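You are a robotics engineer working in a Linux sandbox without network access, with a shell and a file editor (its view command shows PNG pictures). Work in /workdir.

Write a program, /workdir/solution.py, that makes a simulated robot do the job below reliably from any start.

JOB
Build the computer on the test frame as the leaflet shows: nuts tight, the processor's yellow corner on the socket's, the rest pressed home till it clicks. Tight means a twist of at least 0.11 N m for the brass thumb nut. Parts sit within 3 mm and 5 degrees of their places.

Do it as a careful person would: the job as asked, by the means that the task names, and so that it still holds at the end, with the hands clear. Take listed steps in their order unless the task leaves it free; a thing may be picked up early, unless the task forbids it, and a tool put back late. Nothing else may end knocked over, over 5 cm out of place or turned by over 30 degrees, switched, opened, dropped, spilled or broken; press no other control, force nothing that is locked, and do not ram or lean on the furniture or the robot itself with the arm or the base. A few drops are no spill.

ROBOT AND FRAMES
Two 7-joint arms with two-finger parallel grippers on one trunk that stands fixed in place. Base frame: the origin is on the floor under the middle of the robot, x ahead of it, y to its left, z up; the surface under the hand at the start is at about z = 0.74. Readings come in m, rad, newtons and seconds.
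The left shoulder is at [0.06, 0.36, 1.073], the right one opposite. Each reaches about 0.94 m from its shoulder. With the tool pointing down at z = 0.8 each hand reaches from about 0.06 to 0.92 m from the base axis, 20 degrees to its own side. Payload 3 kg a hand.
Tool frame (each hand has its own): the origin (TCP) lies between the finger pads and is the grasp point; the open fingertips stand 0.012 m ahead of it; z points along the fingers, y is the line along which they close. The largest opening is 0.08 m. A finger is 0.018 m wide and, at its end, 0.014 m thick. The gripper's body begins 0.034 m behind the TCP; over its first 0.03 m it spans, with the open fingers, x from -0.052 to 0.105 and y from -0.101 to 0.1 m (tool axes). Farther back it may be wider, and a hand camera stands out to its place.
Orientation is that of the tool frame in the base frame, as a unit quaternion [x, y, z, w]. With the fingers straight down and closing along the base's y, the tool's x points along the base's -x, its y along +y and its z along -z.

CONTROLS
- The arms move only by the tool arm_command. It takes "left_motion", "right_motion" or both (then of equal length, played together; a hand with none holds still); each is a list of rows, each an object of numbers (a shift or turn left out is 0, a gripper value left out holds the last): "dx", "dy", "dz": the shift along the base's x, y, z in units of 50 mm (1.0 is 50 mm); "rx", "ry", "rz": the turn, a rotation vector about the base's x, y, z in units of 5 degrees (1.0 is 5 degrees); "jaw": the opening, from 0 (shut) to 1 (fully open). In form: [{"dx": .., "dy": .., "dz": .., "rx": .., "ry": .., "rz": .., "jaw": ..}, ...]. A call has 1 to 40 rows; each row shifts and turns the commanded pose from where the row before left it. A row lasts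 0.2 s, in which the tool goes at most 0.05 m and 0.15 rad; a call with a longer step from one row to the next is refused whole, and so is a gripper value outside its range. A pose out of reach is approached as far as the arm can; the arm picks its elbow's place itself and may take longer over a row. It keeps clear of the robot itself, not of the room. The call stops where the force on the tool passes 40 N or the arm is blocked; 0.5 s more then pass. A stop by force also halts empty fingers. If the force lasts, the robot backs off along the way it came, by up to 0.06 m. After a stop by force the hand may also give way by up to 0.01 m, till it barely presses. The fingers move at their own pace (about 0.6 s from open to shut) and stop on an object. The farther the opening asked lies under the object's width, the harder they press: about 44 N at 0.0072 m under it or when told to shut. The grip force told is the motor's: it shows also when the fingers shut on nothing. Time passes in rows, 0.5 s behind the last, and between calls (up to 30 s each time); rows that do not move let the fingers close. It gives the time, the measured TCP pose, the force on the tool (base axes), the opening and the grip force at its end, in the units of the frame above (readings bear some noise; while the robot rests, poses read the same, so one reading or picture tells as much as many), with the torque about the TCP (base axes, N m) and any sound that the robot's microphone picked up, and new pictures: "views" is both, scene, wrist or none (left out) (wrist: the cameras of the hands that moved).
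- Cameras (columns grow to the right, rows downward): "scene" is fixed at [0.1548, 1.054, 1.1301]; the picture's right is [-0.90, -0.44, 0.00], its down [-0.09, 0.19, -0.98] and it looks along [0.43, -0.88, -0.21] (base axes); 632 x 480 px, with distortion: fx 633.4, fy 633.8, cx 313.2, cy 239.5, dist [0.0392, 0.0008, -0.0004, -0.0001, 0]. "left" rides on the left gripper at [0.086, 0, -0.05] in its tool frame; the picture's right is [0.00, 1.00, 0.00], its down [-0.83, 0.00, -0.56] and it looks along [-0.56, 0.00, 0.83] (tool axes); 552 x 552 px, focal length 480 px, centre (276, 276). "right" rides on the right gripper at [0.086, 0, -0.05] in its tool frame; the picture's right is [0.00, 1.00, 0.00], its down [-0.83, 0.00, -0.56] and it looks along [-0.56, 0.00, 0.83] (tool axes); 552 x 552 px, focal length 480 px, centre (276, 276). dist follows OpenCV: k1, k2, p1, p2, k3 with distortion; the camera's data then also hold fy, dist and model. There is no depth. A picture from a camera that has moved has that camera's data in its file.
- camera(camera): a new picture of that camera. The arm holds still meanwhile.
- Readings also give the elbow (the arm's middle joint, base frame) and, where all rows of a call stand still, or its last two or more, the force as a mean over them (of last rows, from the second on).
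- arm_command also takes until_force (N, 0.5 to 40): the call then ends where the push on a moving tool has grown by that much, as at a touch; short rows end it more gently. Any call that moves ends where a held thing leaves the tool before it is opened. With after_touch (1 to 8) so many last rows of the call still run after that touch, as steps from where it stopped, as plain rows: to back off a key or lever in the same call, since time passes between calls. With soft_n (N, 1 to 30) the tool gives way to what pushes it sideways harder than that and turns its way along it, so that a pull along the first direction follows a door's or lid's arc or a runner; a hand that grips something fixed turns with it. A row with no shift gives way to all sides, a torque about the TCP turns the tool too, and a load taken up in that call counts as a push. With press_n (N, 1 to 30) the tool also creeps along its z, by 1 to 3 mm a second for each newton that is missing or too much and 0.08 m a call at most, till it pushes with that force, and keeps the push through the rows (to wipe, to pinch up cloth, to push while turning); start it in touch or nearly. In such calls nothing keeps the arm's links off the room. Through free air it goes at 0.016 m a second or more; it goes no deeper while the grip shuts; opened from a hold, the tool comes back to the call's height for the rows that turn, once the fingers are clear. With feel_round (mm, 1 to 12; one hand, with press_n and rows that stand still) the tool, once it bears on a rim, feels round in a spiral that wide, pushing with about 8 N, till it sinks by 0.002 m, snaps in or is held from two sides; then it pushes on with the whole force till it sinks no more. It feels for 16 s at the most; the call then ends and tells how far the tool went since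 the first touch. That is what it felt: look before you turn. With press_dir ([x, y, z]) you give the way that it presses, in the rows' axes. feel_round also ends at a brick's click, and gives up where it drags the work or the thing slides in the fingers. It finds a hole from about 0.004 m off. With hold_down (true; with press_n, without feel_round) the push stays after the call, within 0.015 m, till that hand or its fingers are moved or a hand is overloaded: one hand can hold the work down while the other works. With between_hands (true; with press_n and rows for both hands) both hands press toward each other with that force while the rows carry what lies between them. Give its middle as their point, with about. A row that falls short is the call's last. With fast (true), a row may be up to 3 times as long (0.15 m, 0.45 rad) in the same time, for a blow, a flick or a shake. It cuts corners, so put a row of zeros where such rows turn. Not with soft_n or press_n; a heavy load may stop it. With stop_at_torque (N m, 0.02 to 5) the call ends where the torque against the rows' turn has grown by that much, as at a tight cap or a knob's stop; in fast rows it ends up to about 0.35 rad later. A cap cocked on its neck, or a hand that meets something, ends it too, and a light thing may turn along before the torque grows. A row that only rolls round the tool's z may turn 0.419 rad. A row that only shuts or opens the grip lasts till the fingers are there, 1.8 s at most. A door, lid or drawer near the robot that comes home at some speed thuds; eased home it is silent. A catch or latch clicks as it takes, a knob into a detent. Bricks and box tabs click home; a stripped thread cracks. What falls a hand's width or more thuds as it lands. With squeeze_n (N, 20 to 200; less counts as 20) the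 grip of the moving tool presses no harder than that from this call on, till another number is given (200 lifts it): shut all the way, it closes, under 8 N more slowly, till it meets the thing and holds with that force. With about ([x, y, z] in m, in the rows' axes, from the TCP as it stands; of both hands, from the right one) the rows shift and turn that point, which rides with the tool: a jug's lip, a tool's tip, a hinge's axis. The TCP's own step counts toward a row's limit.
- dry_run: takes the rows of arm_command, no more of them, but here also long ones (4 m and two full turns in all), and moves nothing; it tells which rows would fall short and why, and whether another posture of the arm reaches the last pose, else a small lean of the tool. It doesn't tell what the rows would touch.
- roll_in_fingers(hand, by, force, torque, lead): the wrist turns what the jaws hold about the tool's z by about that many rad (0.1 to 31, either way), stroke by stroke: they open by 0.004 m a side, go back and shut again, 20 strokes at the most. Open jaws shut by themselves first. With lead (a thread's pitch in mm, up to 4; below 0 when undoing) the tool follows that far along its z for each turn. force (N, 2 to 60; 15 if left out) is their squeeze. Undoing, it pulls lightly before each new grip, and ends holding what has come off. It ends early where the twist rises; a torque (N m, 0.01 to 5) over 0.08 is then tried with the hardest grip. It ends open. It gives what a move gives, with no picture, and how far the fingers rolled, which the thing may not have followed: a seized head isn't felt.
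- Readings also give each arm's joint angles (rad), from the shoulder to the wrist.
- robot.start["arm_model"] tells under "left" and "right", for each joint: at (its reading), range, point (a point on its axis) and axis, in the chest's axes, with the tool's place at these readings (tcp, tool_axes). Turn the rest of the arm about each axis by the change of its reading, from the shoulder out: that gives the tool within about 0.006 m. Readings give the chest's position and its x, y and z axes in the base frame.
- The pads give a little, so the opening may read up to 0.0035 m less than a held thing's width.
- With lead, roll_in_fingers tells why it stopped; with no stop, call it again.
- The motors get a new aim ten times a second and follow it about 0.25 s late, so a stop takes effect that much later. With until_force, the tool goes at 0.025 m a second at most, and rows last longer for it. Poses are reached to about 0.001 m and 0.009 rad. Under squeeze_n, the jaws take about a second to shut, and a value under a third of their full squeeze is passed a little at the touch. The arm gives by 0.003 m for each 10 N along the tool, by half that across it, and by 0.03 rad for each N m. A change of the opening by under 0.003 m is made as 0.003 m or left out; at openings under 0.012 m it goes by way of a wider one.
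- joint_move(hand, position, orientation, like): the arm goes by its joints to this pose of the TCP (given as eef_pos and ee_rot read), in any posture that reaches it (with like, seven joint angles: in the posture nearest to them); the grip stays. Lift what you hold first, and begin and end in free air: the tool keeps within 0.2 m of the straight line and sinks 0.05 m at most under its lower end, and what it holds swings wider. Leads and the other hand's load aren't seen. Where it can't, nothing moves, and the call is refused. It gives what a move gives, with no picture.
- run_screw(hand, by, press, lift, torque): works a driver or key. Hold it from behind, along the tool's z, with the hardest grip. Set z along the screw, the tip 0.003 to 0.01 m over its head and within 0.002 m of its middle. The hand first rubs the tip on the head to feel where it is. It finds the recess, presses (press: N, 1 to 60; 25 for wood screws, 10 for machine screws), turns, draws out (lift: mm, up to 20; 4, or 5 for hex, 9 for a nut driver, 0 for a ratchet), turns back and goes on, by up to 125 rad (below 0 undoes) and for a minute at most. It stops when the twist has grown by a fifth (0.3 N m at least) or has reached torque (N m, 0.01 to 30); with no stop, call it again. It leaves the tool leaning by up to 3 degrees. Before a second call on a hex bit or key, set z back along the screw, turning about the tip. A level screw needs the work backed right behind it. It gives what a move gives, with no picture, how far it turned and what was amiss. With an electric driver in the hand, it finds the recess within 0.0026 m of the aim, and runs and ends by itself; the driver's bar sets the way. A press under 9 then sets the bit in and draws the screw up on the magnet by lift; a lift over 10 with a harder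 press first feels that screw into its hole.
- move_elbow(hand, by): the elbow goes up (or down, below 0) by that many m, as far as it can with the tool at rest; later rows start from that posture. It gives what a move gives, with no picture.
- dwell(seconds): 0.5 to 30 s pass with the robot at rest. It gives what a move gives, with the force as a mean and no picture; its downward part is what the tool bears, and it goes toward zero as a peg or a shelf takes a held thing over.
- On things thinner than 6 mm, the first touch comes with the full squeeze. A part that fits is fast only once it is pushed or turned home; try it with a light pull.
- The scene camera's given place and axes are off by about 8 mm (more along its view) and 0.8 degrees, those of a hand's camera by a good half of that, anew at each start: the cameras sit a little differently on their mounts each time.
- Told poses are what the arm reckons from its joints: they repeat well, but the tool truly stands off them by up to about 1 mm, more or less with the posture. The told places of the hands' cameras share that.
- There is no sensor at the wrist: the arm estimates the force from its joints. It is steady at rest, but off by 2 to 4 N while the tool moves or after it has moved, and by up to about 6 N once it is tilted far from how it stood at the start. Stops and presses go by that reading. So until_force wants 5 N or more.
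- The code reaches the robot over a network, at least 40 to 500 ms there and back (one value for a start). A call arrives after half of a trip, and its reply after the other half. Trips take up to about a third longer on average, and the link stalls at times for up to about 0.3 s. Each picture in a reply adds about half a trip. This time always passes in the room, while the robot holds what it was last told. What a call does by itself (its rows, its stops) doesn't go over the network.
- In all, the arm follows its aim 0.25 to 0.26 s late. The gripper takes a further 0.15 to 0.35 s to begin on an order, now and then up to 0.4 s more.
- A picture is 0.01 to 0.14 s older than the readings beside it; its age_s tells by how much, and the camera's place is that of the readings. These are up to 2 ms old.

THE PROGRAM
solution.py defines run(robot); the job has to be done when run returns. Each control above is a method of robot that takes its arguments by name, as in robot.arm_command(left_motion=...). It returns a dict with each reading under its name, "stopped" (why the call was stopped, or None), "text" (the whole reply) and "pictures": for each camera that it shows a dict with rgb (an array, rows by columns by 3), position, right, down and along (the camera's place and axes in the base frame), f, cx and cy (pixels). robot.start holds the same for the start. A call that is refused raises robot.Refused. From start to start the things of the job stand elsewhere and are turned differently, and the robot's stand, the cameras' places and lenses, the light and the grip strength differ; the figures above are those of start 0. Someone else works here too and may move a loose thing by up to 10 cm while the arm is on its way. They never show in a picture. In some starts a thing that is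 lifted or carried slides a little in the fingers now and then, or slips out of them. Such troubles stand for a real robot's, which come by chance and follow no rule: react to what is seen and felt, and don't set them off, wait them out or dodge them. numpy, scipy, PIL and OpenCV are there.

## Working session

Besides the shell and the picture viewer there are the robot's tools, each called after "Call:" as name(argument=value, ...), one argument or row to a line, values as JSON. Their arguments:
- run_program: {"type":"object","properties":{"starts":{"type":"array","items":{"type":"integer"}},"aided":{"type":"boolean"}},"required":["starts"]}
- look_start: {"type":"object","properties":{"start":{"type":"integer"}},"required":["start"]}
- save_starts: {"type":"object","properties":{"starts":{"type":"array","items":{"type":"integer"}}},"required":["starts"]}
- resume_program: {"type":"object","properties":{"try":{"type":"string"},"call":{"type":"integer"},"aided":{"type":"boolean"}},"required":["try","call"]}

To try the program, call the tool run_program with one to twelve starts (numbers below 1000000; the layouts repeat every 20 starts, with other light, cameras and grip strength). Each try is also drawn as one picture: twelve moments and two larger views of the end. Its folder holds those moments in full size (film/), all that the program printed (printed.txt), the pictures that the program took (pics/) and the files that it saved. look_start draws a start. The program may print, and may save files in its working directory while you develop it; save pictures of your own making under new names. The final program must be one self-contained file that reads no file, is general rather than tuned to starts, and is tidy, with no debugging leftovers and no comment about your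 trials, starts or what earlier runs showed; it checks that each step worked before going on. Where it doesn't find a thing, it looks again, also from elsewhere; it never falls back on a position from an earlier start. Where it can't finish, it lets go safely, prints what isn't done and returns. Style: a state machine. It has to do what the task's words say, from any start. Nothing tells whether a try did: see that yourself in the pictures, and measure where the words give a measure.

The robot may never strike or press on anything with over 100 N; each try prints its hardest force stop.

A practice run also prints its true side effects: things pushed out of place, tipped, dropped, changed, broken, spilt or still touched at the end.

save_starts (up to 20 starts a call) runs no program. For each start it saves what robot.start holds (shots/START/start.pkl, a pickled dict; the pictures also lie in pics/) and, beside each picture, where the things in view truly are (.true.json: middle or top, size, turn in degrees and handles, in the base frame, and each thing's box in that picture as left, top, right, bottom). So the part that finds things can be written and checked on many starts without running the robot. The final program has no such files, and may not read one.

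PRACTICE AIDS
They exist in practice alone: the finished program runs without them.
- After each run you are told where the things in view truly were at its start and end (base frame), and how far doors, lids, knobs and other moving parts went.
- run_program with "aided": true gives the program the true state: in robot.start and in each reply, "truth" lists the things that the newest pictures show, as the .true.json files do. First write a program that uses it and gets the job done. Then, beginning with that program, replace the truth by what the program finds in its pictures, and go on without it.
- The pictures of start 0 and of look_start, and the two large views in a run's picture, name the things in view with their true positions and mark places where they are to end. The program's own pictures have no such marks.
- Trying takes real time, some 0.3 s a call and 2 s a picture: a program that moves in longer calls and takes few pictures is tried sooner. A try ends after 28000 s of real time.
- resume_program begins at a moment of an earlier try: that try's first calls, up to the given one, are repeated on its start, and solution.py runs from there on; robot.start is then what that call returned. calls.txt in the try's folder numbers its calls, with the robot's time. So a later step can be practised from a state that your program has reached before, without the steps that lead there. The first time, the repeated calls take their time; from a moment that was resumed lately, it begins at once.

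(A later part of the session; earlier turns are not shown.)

```bash
cd /workdir && cat src/10_geometry.py src/20_shapes.py src/25_parts.py
```

```text
"""Builds the computer on the test frame, step by step as its leaflet shows."""

import re
from collections import namedtuple
from contextlib import suppress
from copy import copy
from dataclasses import dataclass, replace
from enum import Enum, IntEnum, auto
from functools import cached_property, lru_cache
from itertools import product

import cv2
import numpy as np
from scipy.optimize import least_squares
from scipy.spatial.transform import Rotation

MM = 0.001
UP = np.array([0.0, 0.0, 1.0])
DOWN = np.diag([-1.0, 1.0, -1.0])


class Trouble(Exception):
    """A step did not work out as expected."""


# ---------------------------------------------------------------- geometry

def pose(position=(0, 0, 0), rotation=np.eye(3)):
    matrix = np.eye(4)
    matrix[:3, :3] = rotation
    matrix[:3, 3] = position
    return matrix


def turn(axis, degrees):
    return Rotation.from_euler(axis, degrees, degrees=True).as_matrix()


def spin(vector):
    return Rotation.from_rotvec(vector).as_matrix()


def facing(yaw, lean=0.0):
    """Fingers down, the camera looking along yaw; with lean it looks more steeply down."""
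    return turn("z", yaw) @ turn("y", lean) @ DOWN


def offset(x=0.0, y=0.0, z=0.0, yaw=0.0):
    """A pose given in millimetres and degrees."""
    return pose(np.array([x, y, z]) * MM, turn("z", yaw))


def inverse(matrix):
    return pose(-matrix[:3, :3].T @ matrix[:3, 3], matrix[:3, :3].T)


def apply(matrix, points):
    return points @ matrix[:3, :3].T + matrix[:3, 3]


def nudged(matrix, twist):
    """The pose shifted and turned about its own origin, along the outer axes."""
    return pose(matrix[:3, 3] + twist[:3], spin(twist[3:]) @ matrix[:3, :3])


def difference(goal, start):
    """The twist that nudges start into goal."""
    rotation = Rotation.from_matrix(goal[:3, :3] @ start[:3, :3].T)
    return np.r_[goal[:3, 3] - start[:3, 3], rotation.as_rotvec()]


def shifted(matrix, shift):
    return pose(matrix[:3, 3] + shift, matrix[:3, :3])


def raised(matrix, height):
    return shifted(matrix, UP * height)


def apart(one, other):
    """The level distance between two poses."""
    return np.linalg.norm(one[:2, 3] - other[:2, 3])


def tilt(matrix):
    return np.degrees(np.arccos(np.clip(matrix[2, 2], -1, 1)))


def heading(vector):
    return np.degrees(np.arctan2(vector[1], vector[0]))


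def levelled(matrix):
    return pose(matrix[:3, 3], turn("z", heading(matrix[:3, 0])))


def tool_yaw(tool):
    """How far a tool pose is turned about the vertical, whatever its lean."""
    _, _, z, w = Rotation.from_matrix(tool[:3, :3] @ DOWN).as_quat()
    return wrap(2 * np.degrees(np.arctan2(z, w)))


def wrap(degrees, period=360.0):
    return (degrees + period / 2) % period - period / 2


def spread(*values):
    """Three lengths in millimetres and three angles in degrees as a twist."""
    return np.r_[np.array(values[:3]) * MM, np.radians(values[3:])]


# ---------------------------------------------------------------- shapes (mm)

def box(x, y, size_x, size_y, low, high):
    return np.array([[x - size_x / 2, y - size_y / 2, low], [x + size_x / 2, y + size_y / 2, high]], float)


def loop(*corners):
    return [(corners[i - 1], corners[i]) for i in range(len(corners))]


def rim(solid, level=1):
    """The upper (or lower) four edges of a box."""
    (x0, y0, _), (x1, y1, _) = solid
    z = solid[level][2]
    return loop((x0, y0, z), (x1, y0, z), (x1, y1, z), (x0, y1, z))


def wire(solid):
    top, bottom = rim(solid), rim(solid, 0)
    return top + bottom + [(a[0], b[0]) for a, b in zip(top, bottom)]


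def crosswise(*solids):
    """The short level edges of long thin boxes: they alone tell where these are along their length."""
    return [(a, b) for solid in solids for a, b in wire(solid)[:8] if np.linalg.norm(np.subtract(a, b)) < 20]


def rectangle(x, y, size_x, size_y, z):
    return rim(box(x, y, size_x, size_y, z, z))


def circle(x, y, radius, z, count=16):
    """Short tangents all round a level circle."""
    lines = []
    for angle in np.arange(count) * 2 * np.pi / count:
        c, s = np.cos(angle), np.sin(angle)
        middle, half = np.array([x + radius * c, y + radius * s, z]), np.array([-s, c, 0]) * 0.1
        lines.append((middle - half, middle + half))
    return lines


def dots(*patches):
    """Points spread over flat boxes."""
    return np.array([low + (high - low) * share for low, high in patches
                     for share in product(*[(0, 0.5, 1) if size else (0,) for size in high - low])])


class Colour(IntEnum):
    GREY, RED, ORANGE, YELLOW, METAL, BEIGE, GREEN, PURPLE = range(8)


class Shape:
    """What a thing is like: solid boxes, points on its edges, and points of known colour."""

    def __init__(self, solids, lines=(), step=2.5, **paint):
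        self.solids = np.array(solids, float).reshape(-1, 2, 3) * MM
        self.paint = {Colour[name.upper()]: points * MM for name, points in paint.items()}
        points, tangents = [], []
        for start, end in np.array(lines, float):
            length = np.linalg.norm(end - start)
            count = max(1, int(length / step + 0.01))
            points += [start + (end - start) * (i + 0.5) / count for i in range(count)]
            tangents += [(end - start) / length] * count
        self.points, self.tangents = np.array(points) * MM, np.array(tangents)


class Body:
    """A shape at a pose."""

    def __init__(self, shape, place):
        self.shape, self.pose = shape, place
        self.support = self.weakest = 0.0

    @property
    def points(self):
        return apply(self.pose, self.shape.points)

    @property
    def middle(self):
        return apply(self.pose, (self.shape.points.min(0) + self.shape.points.max(0)) / 2)

    @property
    def radius(self):
        return np.sqrt(self.shape.points.var(0).sum())


def box_corners(solids):
    return np.array([[solids[:, i, 0], solids[:, j, 1], solids[:, k, 2]] for i, j, k in product((0, 1), repeat=3)]).transpose(2, 0, 1)


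def gaps(solids, place, body, sweep=np.zeros(3)):
    """How far each box of the body stays from the solids while these move on from place by sweep."""
    between = inverse(place) @ body.pose
    theirs = between[:3, :3].T
    axes = np.r_[np.eye(3), theirs, np.cross(np.eye(3)[:, None], theirs).reshape(-1, 3)]
    lengths = np.linalg.norm(axes, axis=1)
    axes = (axes[lengths > 0.01] / lengths[lengths > 0.01, None]).T
    way = sweep @ place[:3, :3] @ axes / 2
    middles = (solids.mean(1) @ axes + way)[:, None] - apply(between, body.shape.solids.mean(1)) @ axes
    halves = (np.ptp(solids, axis=1) @ np.abs(axes))[:, None] + np.ptp(body.shape.solids, axis=1) @ np.abs(theirs @ axes)
    return (np.abs(middles) - halves / 2 - np.abs(way)).max(2).min(0)


def distances(starts, rays, solids, margin):
    """How many times its length each ray goes before it meets one of the boxes (all in one frame)."""
    scale = 1 / np.where(np.abs(rays) < 1e-9, 1e-9, rays)
    a = (solids[:, None, 0] - margin - starts) * scale
    b = (solids[:, None, 1] + margin - starts) * scale
    enter, leave = np.minimum(a, b).max(2), np.maximum(a, b).min(2)
    return np.where((enter < leave) & (leave > 0), enter, np.inf).min(0)


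def hidden(points, eye, solids):
    return distances(points, eye - points, solids, -0.15 * MM) < 1


CORNERS = [(-1, -1), (-1, 1), (1, 1), (1, -1)]
STUD_PITCH = 77.0
STUD_TOP = 36.0
BOARD_SEAT = 25.6
FLOOR = 4.0
THREAD_LEAD = 0.7


def corner_clips(x, y, reach, length, low, high):
    """Four L-shaped clips round a square: their walls and outer upper edges."""
    solids, lines = [], []
    for a, b in CORNERS:
        tip = (x + a * reach, y + b * reach, high)
        lines += [(tip, (tip[0] - a * length, tip[1], high)), (tip, (tip[0], tip[1] - b * length, high))]
        solids += [box(tip[0] - a * length / 2, tip[1] - b, length, 2, low, high),
                   box(tip[0] - a, tip[1] - b * length / 2, 2, length, low, high)]
    return solids, lines


def hand_shape(opening):
    """The gripper with its camera and wrist, in the tool's frame."""
    solids = [box(0, 0, 44, 202, -45, -34), box(0, 0, 62, 202, -110, -45), box(-40, 0, 24, 30, -110, -44),
              box(50, 0, 40, 30, -105, -55), box(86, 0, 38, 44, -80, -34), box(0, 0, 120, 120, -300, -110)]
    for side in (-1, 1):
        for thickness, low, high in ((14.2, -7, 12), (18.7, -13, -7), (22.8, -19, -13), (26.3, -34, -19)):
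            solids.append(box(0, side * (opening / MM + thickness) / 2, 18 if high > 0 else 21, thickness, low, high))
    return Shape(solids)


def tray_shape(colour, fittings):
    solids, lines = [box(0, 0, 260, 283, 0, FLOOR), *fittings], []
    for side in (-1, 1):
        solids += [box(side * 127.5, 0, 5, 283, 0, 11), box(0, side * 139, 260, 5, 0, 11)]
        lines += [((side * 130, -128, 11), (side * 130, 128, 11)), ((-116, side * 141.5, 11), (116, side * 141.5, 11))]
    return Shape(solids, lines, 6, **{colour: dots(*[box(x, 0, 0, 220, 4, 4) for x in (-115, 115)], box(0, 0, 160, 250, 4, 4))})


def parts_tray_shape():
    holders = [box(10, -90.5, 24, 24, 4, 12.5), box(10, -5, 13.9, 54.8, 4, 13), box(45, 101, 80, 11.5, 4, 17.6),
               box(-55, -54.5, 7.1, 139, 4, 10.5), box(-95, -54.5, 7.1, 139, 4, 10.5), box(43.3, 110, 92, 7, 4, 10.5)]
    holders += [box(x, -54.5 + side * 68, 7.1, 3.5, 4, 14.7) for x in (-55, -95) for side in (-1, 1)]
    return tray_shape("beige", holders)


def board_tray_shape():
    return tray_shape("grey", [box(0, y, 140, 8, 4, 12.5) for y in (26, -81)])


def leaflet_shape():
    sheet = box(0, 0, 420, 297, -3, 0)
    grid = [((x, -141, 0), (x, 123.5, 0)) for x in (-101, 0, 101)] + [((-201, y, 0), (201, y, 0)) for y in (-51, 36.5)]
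    return Shape([sheet], rim(sheet) + 2 * rim(sheet)[::2] + grid, 8, grey=dots(*[box(x, 0, 0, 240, 0, 0) for x in (-204, 204)], box(0, -143, 300, 0, 0, 0)))


def frame_shape():
    plate, face = box(0, 0, 210.2, 210.2, 4.7, 10.5), box(0, 0, 208.2, 208.2, 0, 11.7)
    solids, lines = [plate, face], rim(face) + rim(plate, 0)
    for a, b in CORNERS:
        x, y = a * STUD_PITCH, b * STUD_PITCH
        solids += [box(x, y, 6.2, 6.2, 11.7, 24), box(x, y, 3.6, 3.6, 24, STUD_TOP)]
        lines += circle(x, y, 4.45, 24, 12)
    return Shape(solids, lines, 5, grey=dots(box(0, 0, 190, 190, 11.7, 11.7), box(0, 0, 80, 80, 11.7, 11.7)))


def board_shape():
    plate, ports = box(0, 0, 170.4, 170.4, -1.6, 0), box(-73.3, 0, 24, 80, 0, 31.5)
    slots = [box(31, 12, 7.1, 138.6, 0, 6.8), box(53, 12, 7.1, 138.6, 0, 6.8), box(-4, -66, 92, 6.9, 0, 6.4)]
    power, chipset = box(75, 0, 13.9, 54.8, 0, 10), box(-20, -36, 32, 26.2, 0, 4.4)
    solids, lines = corner_clips(-20, 22, 30.5, 11, 0, 14.6)
    solids += [plate, ports, power, chipset, box(-20, 22, 43.3, 43.3, 0, 3.0), box(-18.5, 66, 59, 4, 0, 7.7)] + slots
    solids += [box(x, 12 + side * 68, 7.1, 3.5, 0, 11) for x in (31, 53) for side in (-1, 1)]
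    for solid in [plate, ports, power, chipset] + slots:
        lines += rim(solid)
    lines += rectangle(75, 0, 9.4, 50.4, 10) + rectangle(-20, -36, 29.1, 23.1, 4.4)
    lines += rectangle(-20, 22, 43.3, 43.3, 5.4)[::2] + rectangle(-20, 22, 37.9, 37.9, 3.7)[::2]
    lines += loop((-39, 2.9, 3.7), (-26.1, 2.9, 3.7), (-39, 15.8, 3.7))
    for a, b in CORNERS:
        lines += circle(a * STUD_PITCH, b * STUD_PITCH, 2.25, 0, 12)
    for k in range(6):
        lines += circle(-46 + 11 * k, 66, 2.9, 7.7, 8)
    return Shape(solids, lines, green=dots(box(0, 0, 130, 156, 0, 0), box(13, 0, 0, 90, 0, 0), box(75, 0, 0, 110, 0, 0)),
                 grey=dots(box(-73.3, 0, 14, 60, 31.5, 31.5)))


def nut_shape():
    solids = [box(0, 0, *size, 5, 15.9) for size in ((11.2, 11.2), (14.6, 6), (6, 14.6))] + [box(0, 0, 6.2, 6.2, 0, 5)]
    rings = [(2.0, 16, 16), (7.5, 16, 16), (8.2, 15.2, 8), (8.1, 5, 16), (4.5, 0.2, 12)]
    return Shape(solids, [line for ring in rings for line in circle(0, 0, *ring)],
                 metal=dots(box(0, 0, 8, 8, 16, 16), *[box(x, 0, 0, 5, 7, 14) for x in (-7.8, 7.8)]))


def processor_shape():
    plate, lid = box(0, 0, 37.4, 37.4, 0, 1.6), box(0, 0, 29.6, 29.6, 1.6, 4.2)
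    marks = [((-14, -3, 4.2), (-3, -14, 4.2)), ((-18, -13, 1.6), (-13, -18, 1.6))]
    return Shape([plate, lid], rim(plate) + rim(lid) + marks, 1.5, grey=dots(box(3, 3, 14, 14, 4.2, 4.2)),
                 green=dots(box(16.8, 0, 0, 28, 1.6, 1.6), box(0, 16.8, 28, 0, 1.6, 1.6)), yellow=dots(box(-11.5, -11.5, 3, 3, 4.2, 4.2)))


def cooler_shape():
    block = box(0, 0, 27.9, 22, 0, 15.8)
    lines = wire(block)[4:]
    for k in range(-3, 4):
        lines += rectangle(4.32 * k, 0, 2.2, 22, 15.8)
    return Shape([block], lines, 2, metal=dots(box(0, 0, 17.3, 14, 15.8, 15.8)))


def sink_shape():
    block = box(0, 0, 51.8, 51.8, 0, 29.7)
    solids, lines = corner_clips(0, 0, 27.7, 11, 28, 35.4)
    for i in range(-4, 5):
        for j in range(-4, 5):
            if max(abs(i), abs(j)) == 4 and min(abs(i), abs(j)) < 3:
                lines += rectangle(6.25 * i, 6.25 * j, 4.3, 4.3, 29.7)
    return Shape(solids + [block], lines + wire(block)[4:], grey=dots(box(0, 0, 37.5, 37.5, 29.7, 29.7)))


def fan_shape():
    block = box(0, 0, 50, 50, 0, 15)
    return Shape([block * [1, 1, 0.9]], wire(block) + circle(0, 0, 23.3, 15, 40) + circle(0, 0, 9, 14.4, 20), 2,
                 orange=dots(box(0, 0, 9, 9, 14.4, 14.4)), grey=dots(box(0, 0, 43, 43, 15, 15))[[0, 2, 6, 8]])


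def power_shape():
    case, plug = box(0, 0, 11.5, 51.4, 9.7, 33.7), box(0, 0, 9, 49.6, 0, 9.7)
    return Shape([case, plug], wire(case) + rim(case)[1::2] + wire(plug)[4:], 2,
                 yellow=dots(box(0, 0, 5, 40, 33.7, 33.7), *[box(x, 0, 0, 40, 15, 29) for x in (-5.75, 5.75)]))


def memory_shape():
    stick, label = box(0, 0, 5.6, 132.2, 6, 32.7), box(0, 45.1, 6.5, 30.1, 14, 33.15)
    lines = wire(label) + rim(stick) + wire(stick)[8:] + 7 * crosswise(stick, label)
    return Shape([stick, label], lines, 2.5,
                 red=dots(box(0, -20, 1, 80, 32.7, 32.7), *[box(x, -20, 0, 80, 16, 28) for x in (-2.8, 2.8)]),
                 grey=dots(box(0, 45, 1, 20, 33.15, 33.15), *[box(x, 45, 0, 20, 18, 28) for x in (-3.25, 3.25)]))


def card_shape():
    plate, shroud = box(0, 6.1, 118, 3.9, 7.8, 66.7), box(-0.1, -2.2, 100.4, 12.7, 14.4, 63.8)
    bracket, contacts = box(-59.5, -0.2, 1.2, 17, 13, 72.1), box(-1.6, 6.1, 82, 1.6, 0.5, 7.8)
    fan = [((ax, -8.55, az), (bx, -8.55, bz)) for (ax, az, _), (bx, bz, _) in circle(10, 38.1, 20.9, 0, 32)]
    lines = wire(plate) + wire(shroud) + wire(bracket) + fan + 6 * crosswise(plate) + 2 * crosswise(shroud)
    return Shape([plate, shroud, bracket, contacts], lines, 3,
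                 purple=dots(box(0, -2.5, 80, 4, 64, 64), box(-30, -8.55, 25, 0, 22, 56)), green=dots(box(0, 8.05, 90, 0, 20, 58)))


def joined(shape, other, place):
    """The shape with another's boxes added, square to it, at place."""
    corners = apply(place, box_corners(other.solids))
    both = copy(shape)
    both.solids = np.r_[shape.solids, np.stack([corners.min(1), corners.max(1)], 1)]
    return both


# ---------------------------------------------------------------- the things of the job

class State(Enum):
    SURVEY = auto()
    CHOOSE = auto()
    FIND = auto()
    PICK = auto()
    HAND_OVER = auto()
    SET_ASIDE = auto()
    INSERT = auto()
    SCREW = auto()
    INSPECT = auto()
    PUSH = auto()
    RECOVER = auto()
    FINISH = auto()
    END = auto()


Hold = namedtuple("Hold", "pose width cost")


def from_above(spots, widths, leans=(0,), cost=0.0):
    """Holds down onto the upright part: the TCP's spots, the best first, and the width for each yaw of the hand."""
    return [Hold(pose(np.array(spot) * MM, facing(yaw + flip, lean)), width * MM, cost + 0.03 * rank + abs(lean) / 150)
            for (rank, spot), (yaw, width), flip, lean in product(enumerate(spots), widths.items(), (0, 180), leans)]


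def from_side(spots, widths, leans=(0,)):
    """The same for the part lying on either of its x faces, in the axes that it then has."""
    return [hold._replace(pose=pose(rotation=turn("z", flip) @ turn("y", -90)) @ hold.pose)
            for hold in from_above(spots, widths, leans) for flip in (0, 180)]


def resting(shape, rotation=np.eye(3), support=FLOOR):
    """The pose over the table of a shape that lies, so turned, on a support of that height."""
    lowest = (box_corners(shape.solids) @ rotation[2]).min()
    return pose(UP * (support * MM - lowest), rotation)


@dataclass(eq=False)
class Kind:
    """A sort of thing. Lengths are in millimetres."""
    name: str
    shape: Shape
    support: float = FLOOR          # height over the table at which it usually stands
    poses: tuple = (np.eye(3),)     # the ways in which it can lie
    turns: int = 1                  # how often it looks the same in a full turn
    holds: tuple = ()
    seats: tuple = ()               # its places on the frame or the board
    rim: float = 0.0                # height over its seat at which it meets its socket
    fixing: State = State.CHOOSE    # what makes it fast
    top: tuple = (0, 0, 0)          # where to push it home

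    @property
    def rests(self):
        return [resting(self.shape, rotation, self.support) for rotation in self.poses]


class Thing(Body):
    def __init__(self, kind, place):
        super().__init__(kind.shape, place)
        self.kind, self.score = kind, 0.0


UPRIGHT, ON_SIDE = np.eye(3), turn("y", 90)
NUT_HOLD = 20.5 * MM
FRAME = Kind("test frame", frame_shape(), support=0, turns=4)
BOARD_TRAY = Kind("mainboard tray", board_tray_shape(), support=0, turns=2)
PARTS_TRAY = Kind("component tray", parts_tray_shape(), support=0, turns=2)
LEAFLET = Kind("leaflet", leaflet_shape(), support=0, poses=(turn("x", 61.7),))
BOARD = Kind("mainboard", board_shape(), support=12.7, rim=12, seats=[offset(z=BOARD_SEAT)],
             holds=from_above([(-73.3, 0, 29)], {90: 24}))
NUT = Kind("thumb nut", nut_shape(), turns=8, rim=10.4, fixing=State.SCREW,
           seats=[offset(a * STUD_PITCH, b * STUD_PITCH) for a, b in CORNERS],
           holds=from_above([(0, 0, NUT_HOLD / MM)], {0: 16, 45: 16, 90: 16, 135: 16}))
PROCESSOR = Kind("processor", processor_shape(), support=12.8, rim=2.3, seats=[offset(-20, 22, 3.15)],
                 holds=from_above([(0, 0, 12.4)], {0: 37.4}))
COOLER = Kind("chipset cooler", cooler_shape(), turns=2, rim=2.3, fixing=State.PUSH, top=(0, 0, 15.8),
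              seats=[offset(-20, -36, 2.1)], holds=from_above([(0, 0, 19)], {0: 22, 90: 27.9}, (0, 15, -15)))
SINK = Kind("heat sink", sink_shape(), turns=4, rim=5.9, fixing=State.PUSH, top=(0, 0, 29.7),
            seats=[offset(-20, 22, 8.7)], holds=from_above([(0, 0, 26)], {0: 54.6, 90: 54.6}))
FAN = Kind("fan", fan_shape(), turns=4, rim=5.7, fixing=State.PUSH, top=(0, 0, 15),
           seats=[offset(-20, 22, 38.4)], holds=from_above([(0, 0, 16), (0, 0, 21), (0, 0, 22.5)], {0: 50, 90: 50}, (0, 15, -15)))
POWER = Kind("power module", power_shape(), poses=(UPRIGHT, ON_SIDE), turns=2, rim=9.5, fixing=State.PUSH,
             top=(0, 0, 33.7), seats=[offset(75, 0, 0.5)],
             holds=from_above([(0, 0, 33)], {90: 11.4})
             + from_side([(17, 0, 8.3), (22, 0, 8.3), (13, 0, 8.3), (17, 0, 11), (22, 0, 11), (13, 0, 11)], {0: 51.5})
             + from_side([(16.85, y, z) for z in (8.3, 11) for y in (0, 12, -12)], {90: 33.7}))
MEMORY = Kind("memory module", memory_shape(), support=10.5, rim=5.8, fixing=State.PUSH, top=(0, 0, 32.7),
              seats=[offset(31, 12, 1), offset(53, 12, 1)],
              holds=from_above([(0, y, 31) for y in (0, 27, -30, 32)], {90: 5.6})
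              + from_above([(0, y, 35) for y in (0, 27, -30, 32)] + [(0, -47, 31)], {90: 5.6}, cost=0.4))
CARD = Kind("graphics card", card_shape(), rim=5.8, fixing=State.PUSH, top=(-1.6, 6.1, 66.7),
            seats=[offset(-2.7, -72.2, 0.6)], holds=from_above([(x, -0.2, 60) for x in (0, 15, -15)], {0: 17}))
TRAYS = (BOARD_TRAY, PARTS_TRAY)
FURNITURE = (FRAME, *TRAYS, LEAFLET)
SLOTTED = (MEMORY, CARD)
PARTS = (BOARD, NUT, PROCESSOR, COOLER, SINK, FAN, POWER, MEMORY, CARD)
```

```bash
cd /workdir && cat src/30_vision.py src/35_detect.py
```

```text
# ---------------------------------------------------------------- vision

MOUNT_SPREAD = spread(3, 3, 3, 0.4, 0.4, 0.4)
POSTURE_SPREAD = spread(0.3, 0.3, 0.3, 0.04, 0.04, 0.04)
RESTING = spread(30, 30, 0.5, 0.3, 0.3, 30)
STANDING = spread(30, 30, 1, 0.1, 0.1, 30)
UNTILTED = spread(30, 30, 30, 0.2, 0.2, 30)
FREE = spread(30, 30, 30, 30, 30, 30)
CLAMPED = spread(0.4, 0.3, 3, 0.3, 3, 0.5)
SLIDING = spread(0.1, 0.1, 3, 0.1, 0.1, 0.1)
RECOGNISED = 0.3
LIKELY, SURE = 0.2, 0.36
FACING_ROBOT = -90.0
SLANTS = 8
HUES = {Colour.RED: (0, 17, 0.35), Colour.ORANGE: (23, 14, 0.4), Colour.YELLOW: (53, 14, 0.35), Colour.METAL: (42, 24, 0.2),
        Colour.BEIGE: (38, 14, 0.18), Colour.GREEN: (132, 42, 0.15), Colour.PURPLE: (270, 30, 0.2)}


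def finger_boxes(opening):
    half = opening / 2 / MM
    boxes = []
    for side in (-1, 1):
        boxes += [box(0, side * (half + 7), 19, 15, -10, 13), box(0, side * (half + 14), 23, 27, -40, -6)]
    return np.array(boxes) * MM


def sample(image, pixels):
    flat = pixels.reshape(-1, pixels.shape[-2], 2).astype(np.float32)
    values = cv2.remap(image, flat, None, cv2.INTER_LINEAR, borderMode=cv2.BORDER_CONSTANT)
    return values.reshape(pixels.shape[:-1] + image.shape[2:])


class Mount:
    """A hand's camera: its lens, how it is told to sit on the tool, and how far that is off."""

    def __init__(self, picture, tool):
        axes = np.array([picture["right"], picture["down"], picture["along"]]).T
        self.told = inverse(tool) @ pose(picture["position"], Rotation.from_matrix(axes).as_matrix())
        self.error = np.eye(4)
        self.focal, self.centre = picture["f"], np.array([picture["cx"], picture["cy"]]) - 0.5
        self.size = np.array(np.shape(picture["rgb"])[1::-1])


class Sight:
    """What a hand's camera can see from a tool pose."""

    def __init__(self, tool, mount, opening, load=None):
        self.tool, self.told = tool, tool @ mount.told
        self.mount, self.fingers, self.load = mount, finger_boxes(opening), load

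    @property
    def eye(self):
        return self.told @ self.mount.error

    def pixels(self, local):
        return local[..., :2] / np.maximum(local[..., 2:], 0.01) * self.mount.focal + self.mount.centre

    def project(self, points):
        return self.pixels(apply(inverse(self.eye), points))

    def frames(self, points):
        pixels = self.project(points)
        return ((pixels > 4) & (pixels < self.mount.size - 5)).all(-1)

    def sees(self, points, bodies=()):
        """Which of these points are in the picture, and not behind the fingers, their load or the bodies."""
        seen, eye = self.frames(points), self.eye[:3, 3]
        for solids, place in [(self.fingers, self.tool)] + [(b.shape.solids, b.pose) for b in (self.load, *bodies) if b]:
            back = inverse(place)
            seen[seen] = ~hidden(apply(back, points[seen]), apply(back, eye), solids)
        return seen


class View(Sight):
    """One picture of a hand's camera, with its gradients."""

    def __init__(self, picture, tool, mount, opening):
        super().__init__(tool, mount, opening)
        self.rgb = np.asarray(picture["rgb"])
        self.smooth = smooth = cv2.GaussianBlur(self.rgb.astype(np.float32), (0, 0), 0.8)
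        light = cv2.GaussianBlur(smooth.mean(2), (0, 0), 4)[..., None] + 40
        self.gx = cv2.Sobel(smooth, -1, 1, 0, scale=1 / 8) / light
        self.gy = cv2.Sobel(smooth, -1, 0, 1, scale=1 / 8) / light
        self.tensor = np.dstack([(a * b).sum(2) for a, b in ((self.gx, self.gx), (self.gx, self.gy), (self.gy, self.gy))])

    @cached_property
    def colours(self):
        """For each colour, how well each pixel has it."""
        hue, saturation, value = cv2.split(cv2.cvtColor(self.smooth / 255, cv2.COLOR_RGB2HSV))
        tint, maps = saturation - 0.03 / (value + 0.01), {}
        for colour, (middle, half, least) in HUES.items():
            maps[colour] = np.clip((half - np.abs(wrap(hue - middle))) / 6 + 0.5, 0, 1) * np.clip((saturation - least) / 0.1 + 0.5, 0, 1)
        maps[Colour.METAL] = np.maximum(maps[Colour.METAL], value > 0.9)
        maps[Colour.GREY] = np.clip(3 - tint / 0.08 - 1.4 * maps[Colour.GREEN], 0, 1)
        return maps

    def edges(self):
        """For each pixel: its ray, the direction across its edge, and that edge's strength."""
        xx, xy, yy = cv2.split(self.tensor)
        angle = np.arctan2(2 * xy, xx - yy) / 2
        rays = (np.dstack(np.meshgrid(*map(np.arange, self.mount.size))) - self.mount.centre) / self.mount.focal
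        return rays, np.dstack([np.cos(angle), np.sin(angle)]), np.sqrt(np.hypot(2 * xy, xx - yy))

    @cached_property
    def slants(self):
        """For each compass direction, how well each pixel shows an edge that runs so on a level surface."""
        rays, across, strength = self.edges()
        normals = np.dstack([across, -(across * rays).sum(2)]) @ self.eye[:2, :3].T
        compass = np.arctan2(normals[..., 1], normals[..., 0]).astype(np.float32)
        strength = strength ** 2 / (self.tensor[..., 0] + self.tensor[..., 2] + 0.04 ** 2)
        return [strength * np.maximum(np.cos(2 * (compass - np.pi * k / SLANTS)), 0) ** 2 for k in range(SLANTS)]

    def likeness(self, body):
        """The body's shape, with the edges that this picture shows on it in place of its own."""
        rays, across, strength = self.edges()
        ridges = cv2.Canny(*cv2.split((across * strength[..., None] * 10000).astype(np.int16)), 400, 700, L2gradient=True) > 0
        eye = inverse(body.pose) @ self.eye
        rays = np.c_[rays[ridges], np.ones(ridges.sum())] @ eye[:3, :3].T
        depths = distances(eye[:3, 3], rays, body.shape.solids, 0.7 * MM)
        points = eye[:3, 3] + rays * np.minimum(depths, 1)[:, None]
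        kept = np.flatnonzero((depths < 1) & self.sees(apply(body.pose, points)))
        kept = kept[::len(kept) // 400 + 1]
        shape = copy(body.shape)
        shape.points, shape.tangents = points[kept], across[ridges][kept] @ [-eye[:3, 1], eye[:3, 0]]
        return shape


def find_edges(view, eye, body, seen, reach):
    """For the body's seen edge points: how far off the picture's nearest strong edge lies."""
    world = apply(body.pose, body.shape.points[seen])
    local = apply(inverse(eye), world)
    at = view.pixels(local)
    along = view.pixels(local + body.shape.tangents[seen] @ body.pose[:3, :3].T @ eye[:3, :3] * 1e-4) - at
    along /= np.linalg.norm(along, axis=1, keepdims=True) + 1e-12
    normal = np.c_[-along[:, 1], along[:, 0]]
    steps = np.arange(-reach - 0.5, reach + 0.6, 0.5)
    across = 0
    for slide in (-1.5, 0, 1.5):
        spots = (at + slide * along)[:, None] + steps[:, None] * normal[:, None]
        across = across + sample(view.gx, spots) * normal[:, None, :1] + sample(view.gy, spots) * normal[:, None, 1:]
    strength = np.linalg.norm(across, axis=2) / 3
    middle, before, after = strength[:, 1:-1], strength[:, :-2], strength[:, 2:]
    peaks = middle * (middle >= before) * (middle > after) * np.exp(-0.5 * (steps[1:-1] / reach) ** 2)
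    best, rows = peaks.argmax(1), np.arange(len(at))
    m, b, a = middle[rows, best], before[rows, best], after[rows, best]
    shift = steps[1:-1][best] + 0.25 * np.clip((a - b) / np.maximum(2 * m - a - b, 1e-9), -1, 1)
    weight = (peaks[rows, best] > 0) * m ** 2 / (m ** 2 + 0.04 ** 2)
    pull = np.c_[normal, -(normal * local[:, :2]).sum(1) / local[:, 2]] * view.mount.focal / local[:, 2:]
    return world, local, pull, shift, weight


def adjust(bodies, views, spreads, others=(), axes=np.eye(3), reaches=(4, 3, 2, 1.5, 1.5), calibrate=False):
    """Moves the bodies, and with calibrate the camera's mount, till the edges lie on the pictures'.

    The last view's told pose counts as true; the farther another is from it, the more it may be off.
    """
    mount, starts = views[0].mount, [body.pose for body in bodies]
    slack = np.zeros((len(views), 6))
    first_view = 6 + 6 * len(bodies)
    size = first_view + 6 * len(views)
    both = np.kron(np.eye(2), axes)
    prior = np.zeros((size, size))
    prior[:6, :6] = np.diag((MOUNT_SPREAD * (1 if calibrate else 1e-4)) ** -2)
    for i, sigma in enumerate(spreads):
        prior[6 + 6 * i:12 + 6 * i, 6 + 6 * i:12 + 6 * i] = both @ np.diag(sigma ** -2) @ both.T
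    ways = [np.linalg.norm(difference(view.tool, views[-1].tool) * [1, 1, 1, 0.1, 0.1, 0.1]) for view in views]
    prior[first_view:, first_view:] = np.diag(np.outer(np.clip(np.array(ways) / 0.1, 1e-3, 1.3), POSTURE_SPREAD).ravel() ** -2)
    everything = list(bodies) + list(others)
    seen = [[view.sees(b.points, everything) for b in bodies] for view in views]
    for reach in reaches:
        state = np.r_[difference(mount.error, np.eye(4)) * calibrate,
                      np.ravel([difference(b.pose, s) for b, s in zip(bodies, starts)]), slack.ravel()]
        matrix, vector = prior.copy(), -prior @ state
        agreed, counted = np.zeros((2, len(bodies), len(views)))
        for v, view in enumerate(views):
            eye = view.eye @ nudged(np.eye(4), slack[v])
            for i, body in enumerate(bodies):
                if seen[v][i].sum() < 4:
                    continue
                world, local, pull, shift, weight = find_edges(view, eye, body, seen[v][i], reach)
                weight = weight / (1 + (shift / (0.45 * reach)) ** 2) ** 2
                outer = pull @ eye[:3, :3].T
                by_eye = -np.c_[pull, np.cross(local, pull)]
                jacobian = np.c_[by_eye, outer, np.cross(world - body.pose[:3, 3], outer), by_eye]
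                columns = np.r_[0:6, 6 + 6 * i:12 + 6 * i, first_view + 6 * v:first_view + 6 * v + 6]
                matrix[np.ix_(columns, columns)] += jacobian.T @ (jacobian * weight[:, None])
                vector[columns] += jacobian.T @ (weight * shift)
                agreed[i, v], counted[i, v] = weight.sum(), len(weight)
        step = np.linalg.solve(matrix, vector)
        if calibrate:
            mount.error = nudged(mount.error, step[:6])
        for i, body in enumerate(bodies):
            body.pose = nudged(body.pose, step[6 + 6 * i:12 + 6 * i])
            body.support = agreed[i].sum() / max(counted[i].sum(), 10)
            body.weakest = (agreed[i] / np.maximum(counted[i], 10)).min()
        slack += step[first_view:].reshape(-1, 6)
    return slack


def sliding(direction, millimetres):
    return [np.r_[direction / np.linalg.norm(direction) * millimetres * MM, 0, 0, 0]]


def turning(axis, degrees, lever=np.zeros(3)):
    return [np.r_[np.cross(axis, lever), axis] * np.radians(degrees)]


def level(millimetres, degrees):
    """The ways in which a thing can move on a level surface."""
    return sliding(np.eye(3)[0], millimetres) + sliding(np.eye(3)[1], millimetres) + turning(UP, degrees)


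def edge_scores(body, view, twists, others=(), limit=260):
    """How well the body's edges meet the picture's after each of the twists."""
    seen = np.flatnonzero(view.sees(body.points, [body, *others]))
    if len(seen) < 8:
        return np.zeros(len(twists))
    seen = seen[np.linspace(0, len(seen) - 1, min(limit, len(seen))).astype(int)]
    back = inverse(view.eye)
    arms = body.shape.points[seen] @ body.pose[:3, :3].T
    local = apply(back, arms + body.pose[:3, 3])
    along = view.pixels(local + body.shape.tangents[seen] @ (back @ body.pose)[:3, :3].T * 1e-4) - view.pixels(local)
    along = (along / (np.linalg.norm(along, axis=1, keepdims=True) + 1e-12)).astype(np.float32)
    scores = []
    for part in np.array_split(twists, len(twists) // 2000 + 1):
        moved = arms @ (back[:3, :3] @ spin(part[:, 3:])).transpose(0, 2, 1)
        spots = view.pixels(moved + apply(back, part[:, :3] + body.pose[:3, 3])[:, None])
        xx, xy, yy = np.moveaxis(sample(view.tensor, spots), -1, 0)
        across = xx * along[:, 1] ** 2 - 2 * xy * along[:, 0] * along[:, 1] + yy * along[:, 0] ** 2
        scores.append((across ** 2 / ((xx + yy + 0.04 ** 2) * (xx + yy) + 1e-12)).mean(1))
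    return np.concatenate(scores)


def search(body, views, ranges, sigma, others=(), axes=np.eye(3), tries=3):
    """Finds the body within the ranges (twists, either way) of where it is believed to be, and fits it there."""
    counts = []
    for twist in ranges:
        moved = apply(nudged(body.pose, twist), body.shape.points)
        shifts = [np.linalg.norm(view.project(moved) - view.project(body.points), axis=1) for view in views]
        counts.append(int(np.clip(np.median(shifts, axis=1).max() / 1.7 + 0.7, 0, 60)))
    ticks = np.stack(np.meshgrid(*[np.arange(-n, n + 1) for n in counts]), -1).reshape(-1, len(ranges))
    twists = ticks / np.maximum(counts, 1) @ np.array(ranges)
    scores = sum(edge_scores(body, view, twists, others) for view in views)
    picks = []
    for _ in range(tries):
        picks.append(scores.argmax())
        scores[np.linalg.norm(ticks - ticks[picks[-1]], axis=1) < 2.5] = 0
    fits = [Body(body.shape, nudged(body.pose, twist)) for twist in [np.zeros(6), *twists[picks]]]
    for fit in fits:
        adjust([fit], views, [sigma], others, axes, reaches=(3, 2, 1.5, 1.5))
    best = max(fits, key=lambda fit: fit.support)
    body.pose, body.support, body.weakest = best.pose, best.support, best.weakest
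    return body.support


def outshines(body, rival, view):
    """Whether a body meets the picture clearly better than its rival, on the edges where the two differ."""
    seen = view.sees(body.points, [body]) & view.sees(rival.points, [rival])
    if seen.sum() < 4:
        return False
    (there, _, pull, *ours), (here, _, _, *theirs) = (find_edges(view, view.eye, b, seen, 1.5) for b in (body, rival))
    differ = np.abs(((there - here) @ view.eye[:3, :3] * pull).sum(1)) > 1.5
    gain, loss = (weight / (1 + (shift / 0.7) ** 2) ** 2 for shift, weight in (ours, theirs))
    return (gain - loss)[differ].sum() > 0.2 * differ.sum() + 2


def slid(body, view):
    """The held body where it is now, if it has clearly slid or swung in the fingers; else where it was."""
    axes, best = view.tool[:3, :3], Body(body.shape, body.pose)
    drop, drift = sliding(axes[:, 2], 12), sliding(axes[:, 0], 8)
    swing = turning(axes[:, 1], 15, body.pose[:3, 3] - view.tool[:3, 3])
    for ranges, sigma in ((drop, SLIDING), (drop + swing, CLAMPED), (drop + drift, CLAMPED)):
        fit = Body(body.shape, body.pose)
        best.support = max(best.support, search(fit, [view], ranges, sigma, axes=axes))
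        if outshines(fit, best, view):
            best = fit
    return best


def calibrate(body, views):
    """Works out how the camera sits on the hand from several pictures of a resting body."""
    mount, marks, seen = views[0].mount, body.shape.points[::7], []
    for view in views:
        fit, ray = Body(body.shape, body.pose), body.middle - view.eye[:3, 3]
        if np.linalg.norm(ray) > 0.19:
            search(fit, [view], level(14, 1.5) + sliding(ray, 14), FREE)
            adjust([fit], [view], [FREE])
        if fit.support > 0.42:
            visible = marks[view.sees(apply(fit.pose, marks))]
            seen.append((view, visible, view.project(apply(fit.pose, visible))))

    def misfit(values):
        error, place = nudged(np.eye(4), values[:6]), nudged(body.pose, values[6:])
        return np.concatenate([values[:6] / MOUNT_SPREAD] + [
            (view.pixels(apply(inverse(view.told @ error) @ place, points)) - pixels).ravel() / 3
            for view, points, pixels in seen])

    if len(seen) < 4:
        return False
    values = least_squares(misfit, np.zeros(12), x_scale=0.001, loss="soft_l1").x
    mount.error, body.pose = nudged(np.eye(4), values[:6]), nudged(body.pose, values[6:])
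    adjust([body], views, [FREE], calibrate=True)
    return body.support > 0.45


def follow(thing, view, others):
    """Fits a thing near where it is believed to be, keeping its height and tilt, and scores how well it shows there."""
    fit, ray = Body(thing.shape, thing.pose), thing.middle - view.eye[:3, 3]
    search(fit, [view], level(9, 3) + sliding(ray, 7), spread(30, 30, 10, 0.4, 0.4, 30), others)
    score = fit.support * paintwork(fit, view, others)
    if fit.support < RECOGNISED or score < LIKELY:
        thing.score = 0.0
    else:
        thing.score, ray = max(thing.score, score * view.frames(fit.points).mean()), fit.middle - view.eye[:3, 3]
        shift = fit.middle - thing.middle + ray * (thing.middle[2] - fit.middle[2]) / ray[2]
        thing.pose = nudged(thing.pose, np.r_[shift, 0, 0, difference(fit.pose, thing.pose)[5]])
    return thing.score


def paintwork(body, view, others):
    """How well the worst of the body's colours shows where it should."""
    shares = []
    for colour, points in body.shape.paint.items():
        points = apply(body.pose, points)
        points = points[view.sees(points, [body, *others])]
        if len(points) > 2:
            shares.append(sample(view.colours[colour], view.project(points)).mean())
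    return min(1.0, 1.25 * min(shares, default=0.0))


def scan(shape, rest, span, view):
    """Scores each level place and yaw of a resting shape on a grid under the camera: scores, yaws, grid and cell."""
    eye, size = view.eye[:3, 3], Body(shape, rest).radius
    rays = np.c_[(np.array(CORNERS + [(0, 0)]) * view.mount.size / 2) / view.mount.focal, np.ones(5)] @ view.eye[:3, :3].T
    ground = eye + rays * np.clip((rest[2, 3] - eye[2]) / np.minimum(rays[:, 2:], -0.1), 0, 0.9)
    pixel = np.linalg.norm(ground[-1] - eye) / view.mount.focal
    cell = max(1.5 * pixel, size / 28)
    margin = int(np.linalg.norm(shape.points, axis=1).max() / cell) + 2
    corner = ground[:, :2].min(0) - margin * cell
    columns, rows = (np.ptp(ground[:, :2], axis=0) / cell).astype(int)

    @lru_cache(None)
    def spread_out(channel):
        image = view.colours[channel - SLANTS] if channel >= SLANTS else view.slants[channel]
        width = int(cell / pixel / 2 + 0.7) * 2 + 1
        return cv2.dilate((image * 255).astype(np.uint8), np.ones((width, width), np.uint8))

    @lru_cache(None)
    def layer(channel, level):
        lens = np.array([[view.mount.focal, 0, view.mount.centre[0]], [0, view.mount.focal, view.mount.centre[1]], [0, 0, 1]])
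        plane = np.c_[np.eye(3)[:, :2] * cell, np.r_[corner, level * cell] - eye]
        return cv2.warpPerspective(spread_out(channel), lens @ view.eye[:3, :3].T @ plane, (columns + 2 * margin, rows + 2 * margin),
                                   flags=cv2.INTER_NEAREST | cv2.WARP_INVERSE_MAP, borderValue=70).astype(np.uint16)

    def average(channels, points):
        total = np.zeros((rows, columns), np.uint16)
        for channel, (x, y, z) in zip(channels, np.rint(points / cell).astype(int) + [margin, margin, 0]):
            total += layer(channel, z)[y:y + rows, x:x + columns]
        return total.astype(np.float32) / (255 * max(len(points), 1))

    few = np.random.default_rng(0).permutation(len(shape.points))[:120]
    painted = np.concatenate(list(shape.paint.values()))
    paints = np.concatenate([[SLANTS + colour] * len(points) for colour, points in shape.paint.items()])
    yaws = FACING_ROBOT + span * np.linspace(-0.5, 0.5, int(np.radians(span) * size / cell) + 1, endpoint=False)
    scores = []
    for yaw in yaws:
        place = pose(rotation=turn("z", yaw)) @ rest
        lookout = apply(inverse(place), eye - ground[-1] * [1, 1, 0])
        edges = few[~hidden(shape.points[few], lookout, shape.solids)][:60]
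        normals = np.cross(shape.points[edges] - lookout, shape.tangents[edges]) @ place[:3, :3].T
        slants = np.rint(heading(normals.T) / 180 * SLANTS).astype(int) % SLANTS
        shown = ~hidden(painted, lookout, shape.solids)
        scores.append(0.7 * average(slants, apply(place, shape.points[edges])) + 0.3 * average(paints[shown], apply(place, painted[shown])))
    return np.array(scores), yaws, corner + margin * cell, cell


def clash(thing, other):
    """Whether two things cannot both be where they seem to be."""
    if (thing.kind in TRAYS) != (other.kind in TRAYS) and (thing.kind in PARTS or other.kind in PARTS):
        return False
    return gaps(thing.shape.solids, thing.pose, other).min() < -2.5 * MM


def detect(kind, view, table, others):
    """All that looks like a thing of that kind in the picture."""
    found = []
    for rest in kind.rests:
        rest = raised(rest, table)
        span = 60 if kind is LEAFLET else 360 / kind.turns if rest[2, 2] > 0.9 else 360
        scores, yaws, corner, cell = scan(kind.shape, rest, span, view)
        for _ in range(4 + 2 * len(kind.seats)):
            k, row, column = np.unravel_index(scores.argmax(), scores.shape)
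            if scores[k, row, column] < 0.5:
                break
            scores[np.arange(k - 4, k + 5) % len(yaws), max(row - 5, 0):row + 6, max(column - 5, 0):column + 6] = 0
            thing = Thing(kind, pose([*corner + [column * cell, row * cell], 0], turn("z", yaws[k])) @ rest)
            if follow(thing, view, others) and view.sees(thing.points).mean() > 0.7:
                found.append(thing)
    return found


def likeliest(things, wanted, certain=()):
    """The certain things, and the best-scored others that can be there with them, no more of each kind than wanted."""
    kept = list(certain)
    for thing in sorted(things, key=lambda thing: -thing.score):
        if thing not in kept and sum(other.kind is thing.kind for other in kept) < wanted(thing.kind) and not any(clash(thing, other) for other in kept):
            kept.append(thing)
    return kept
```

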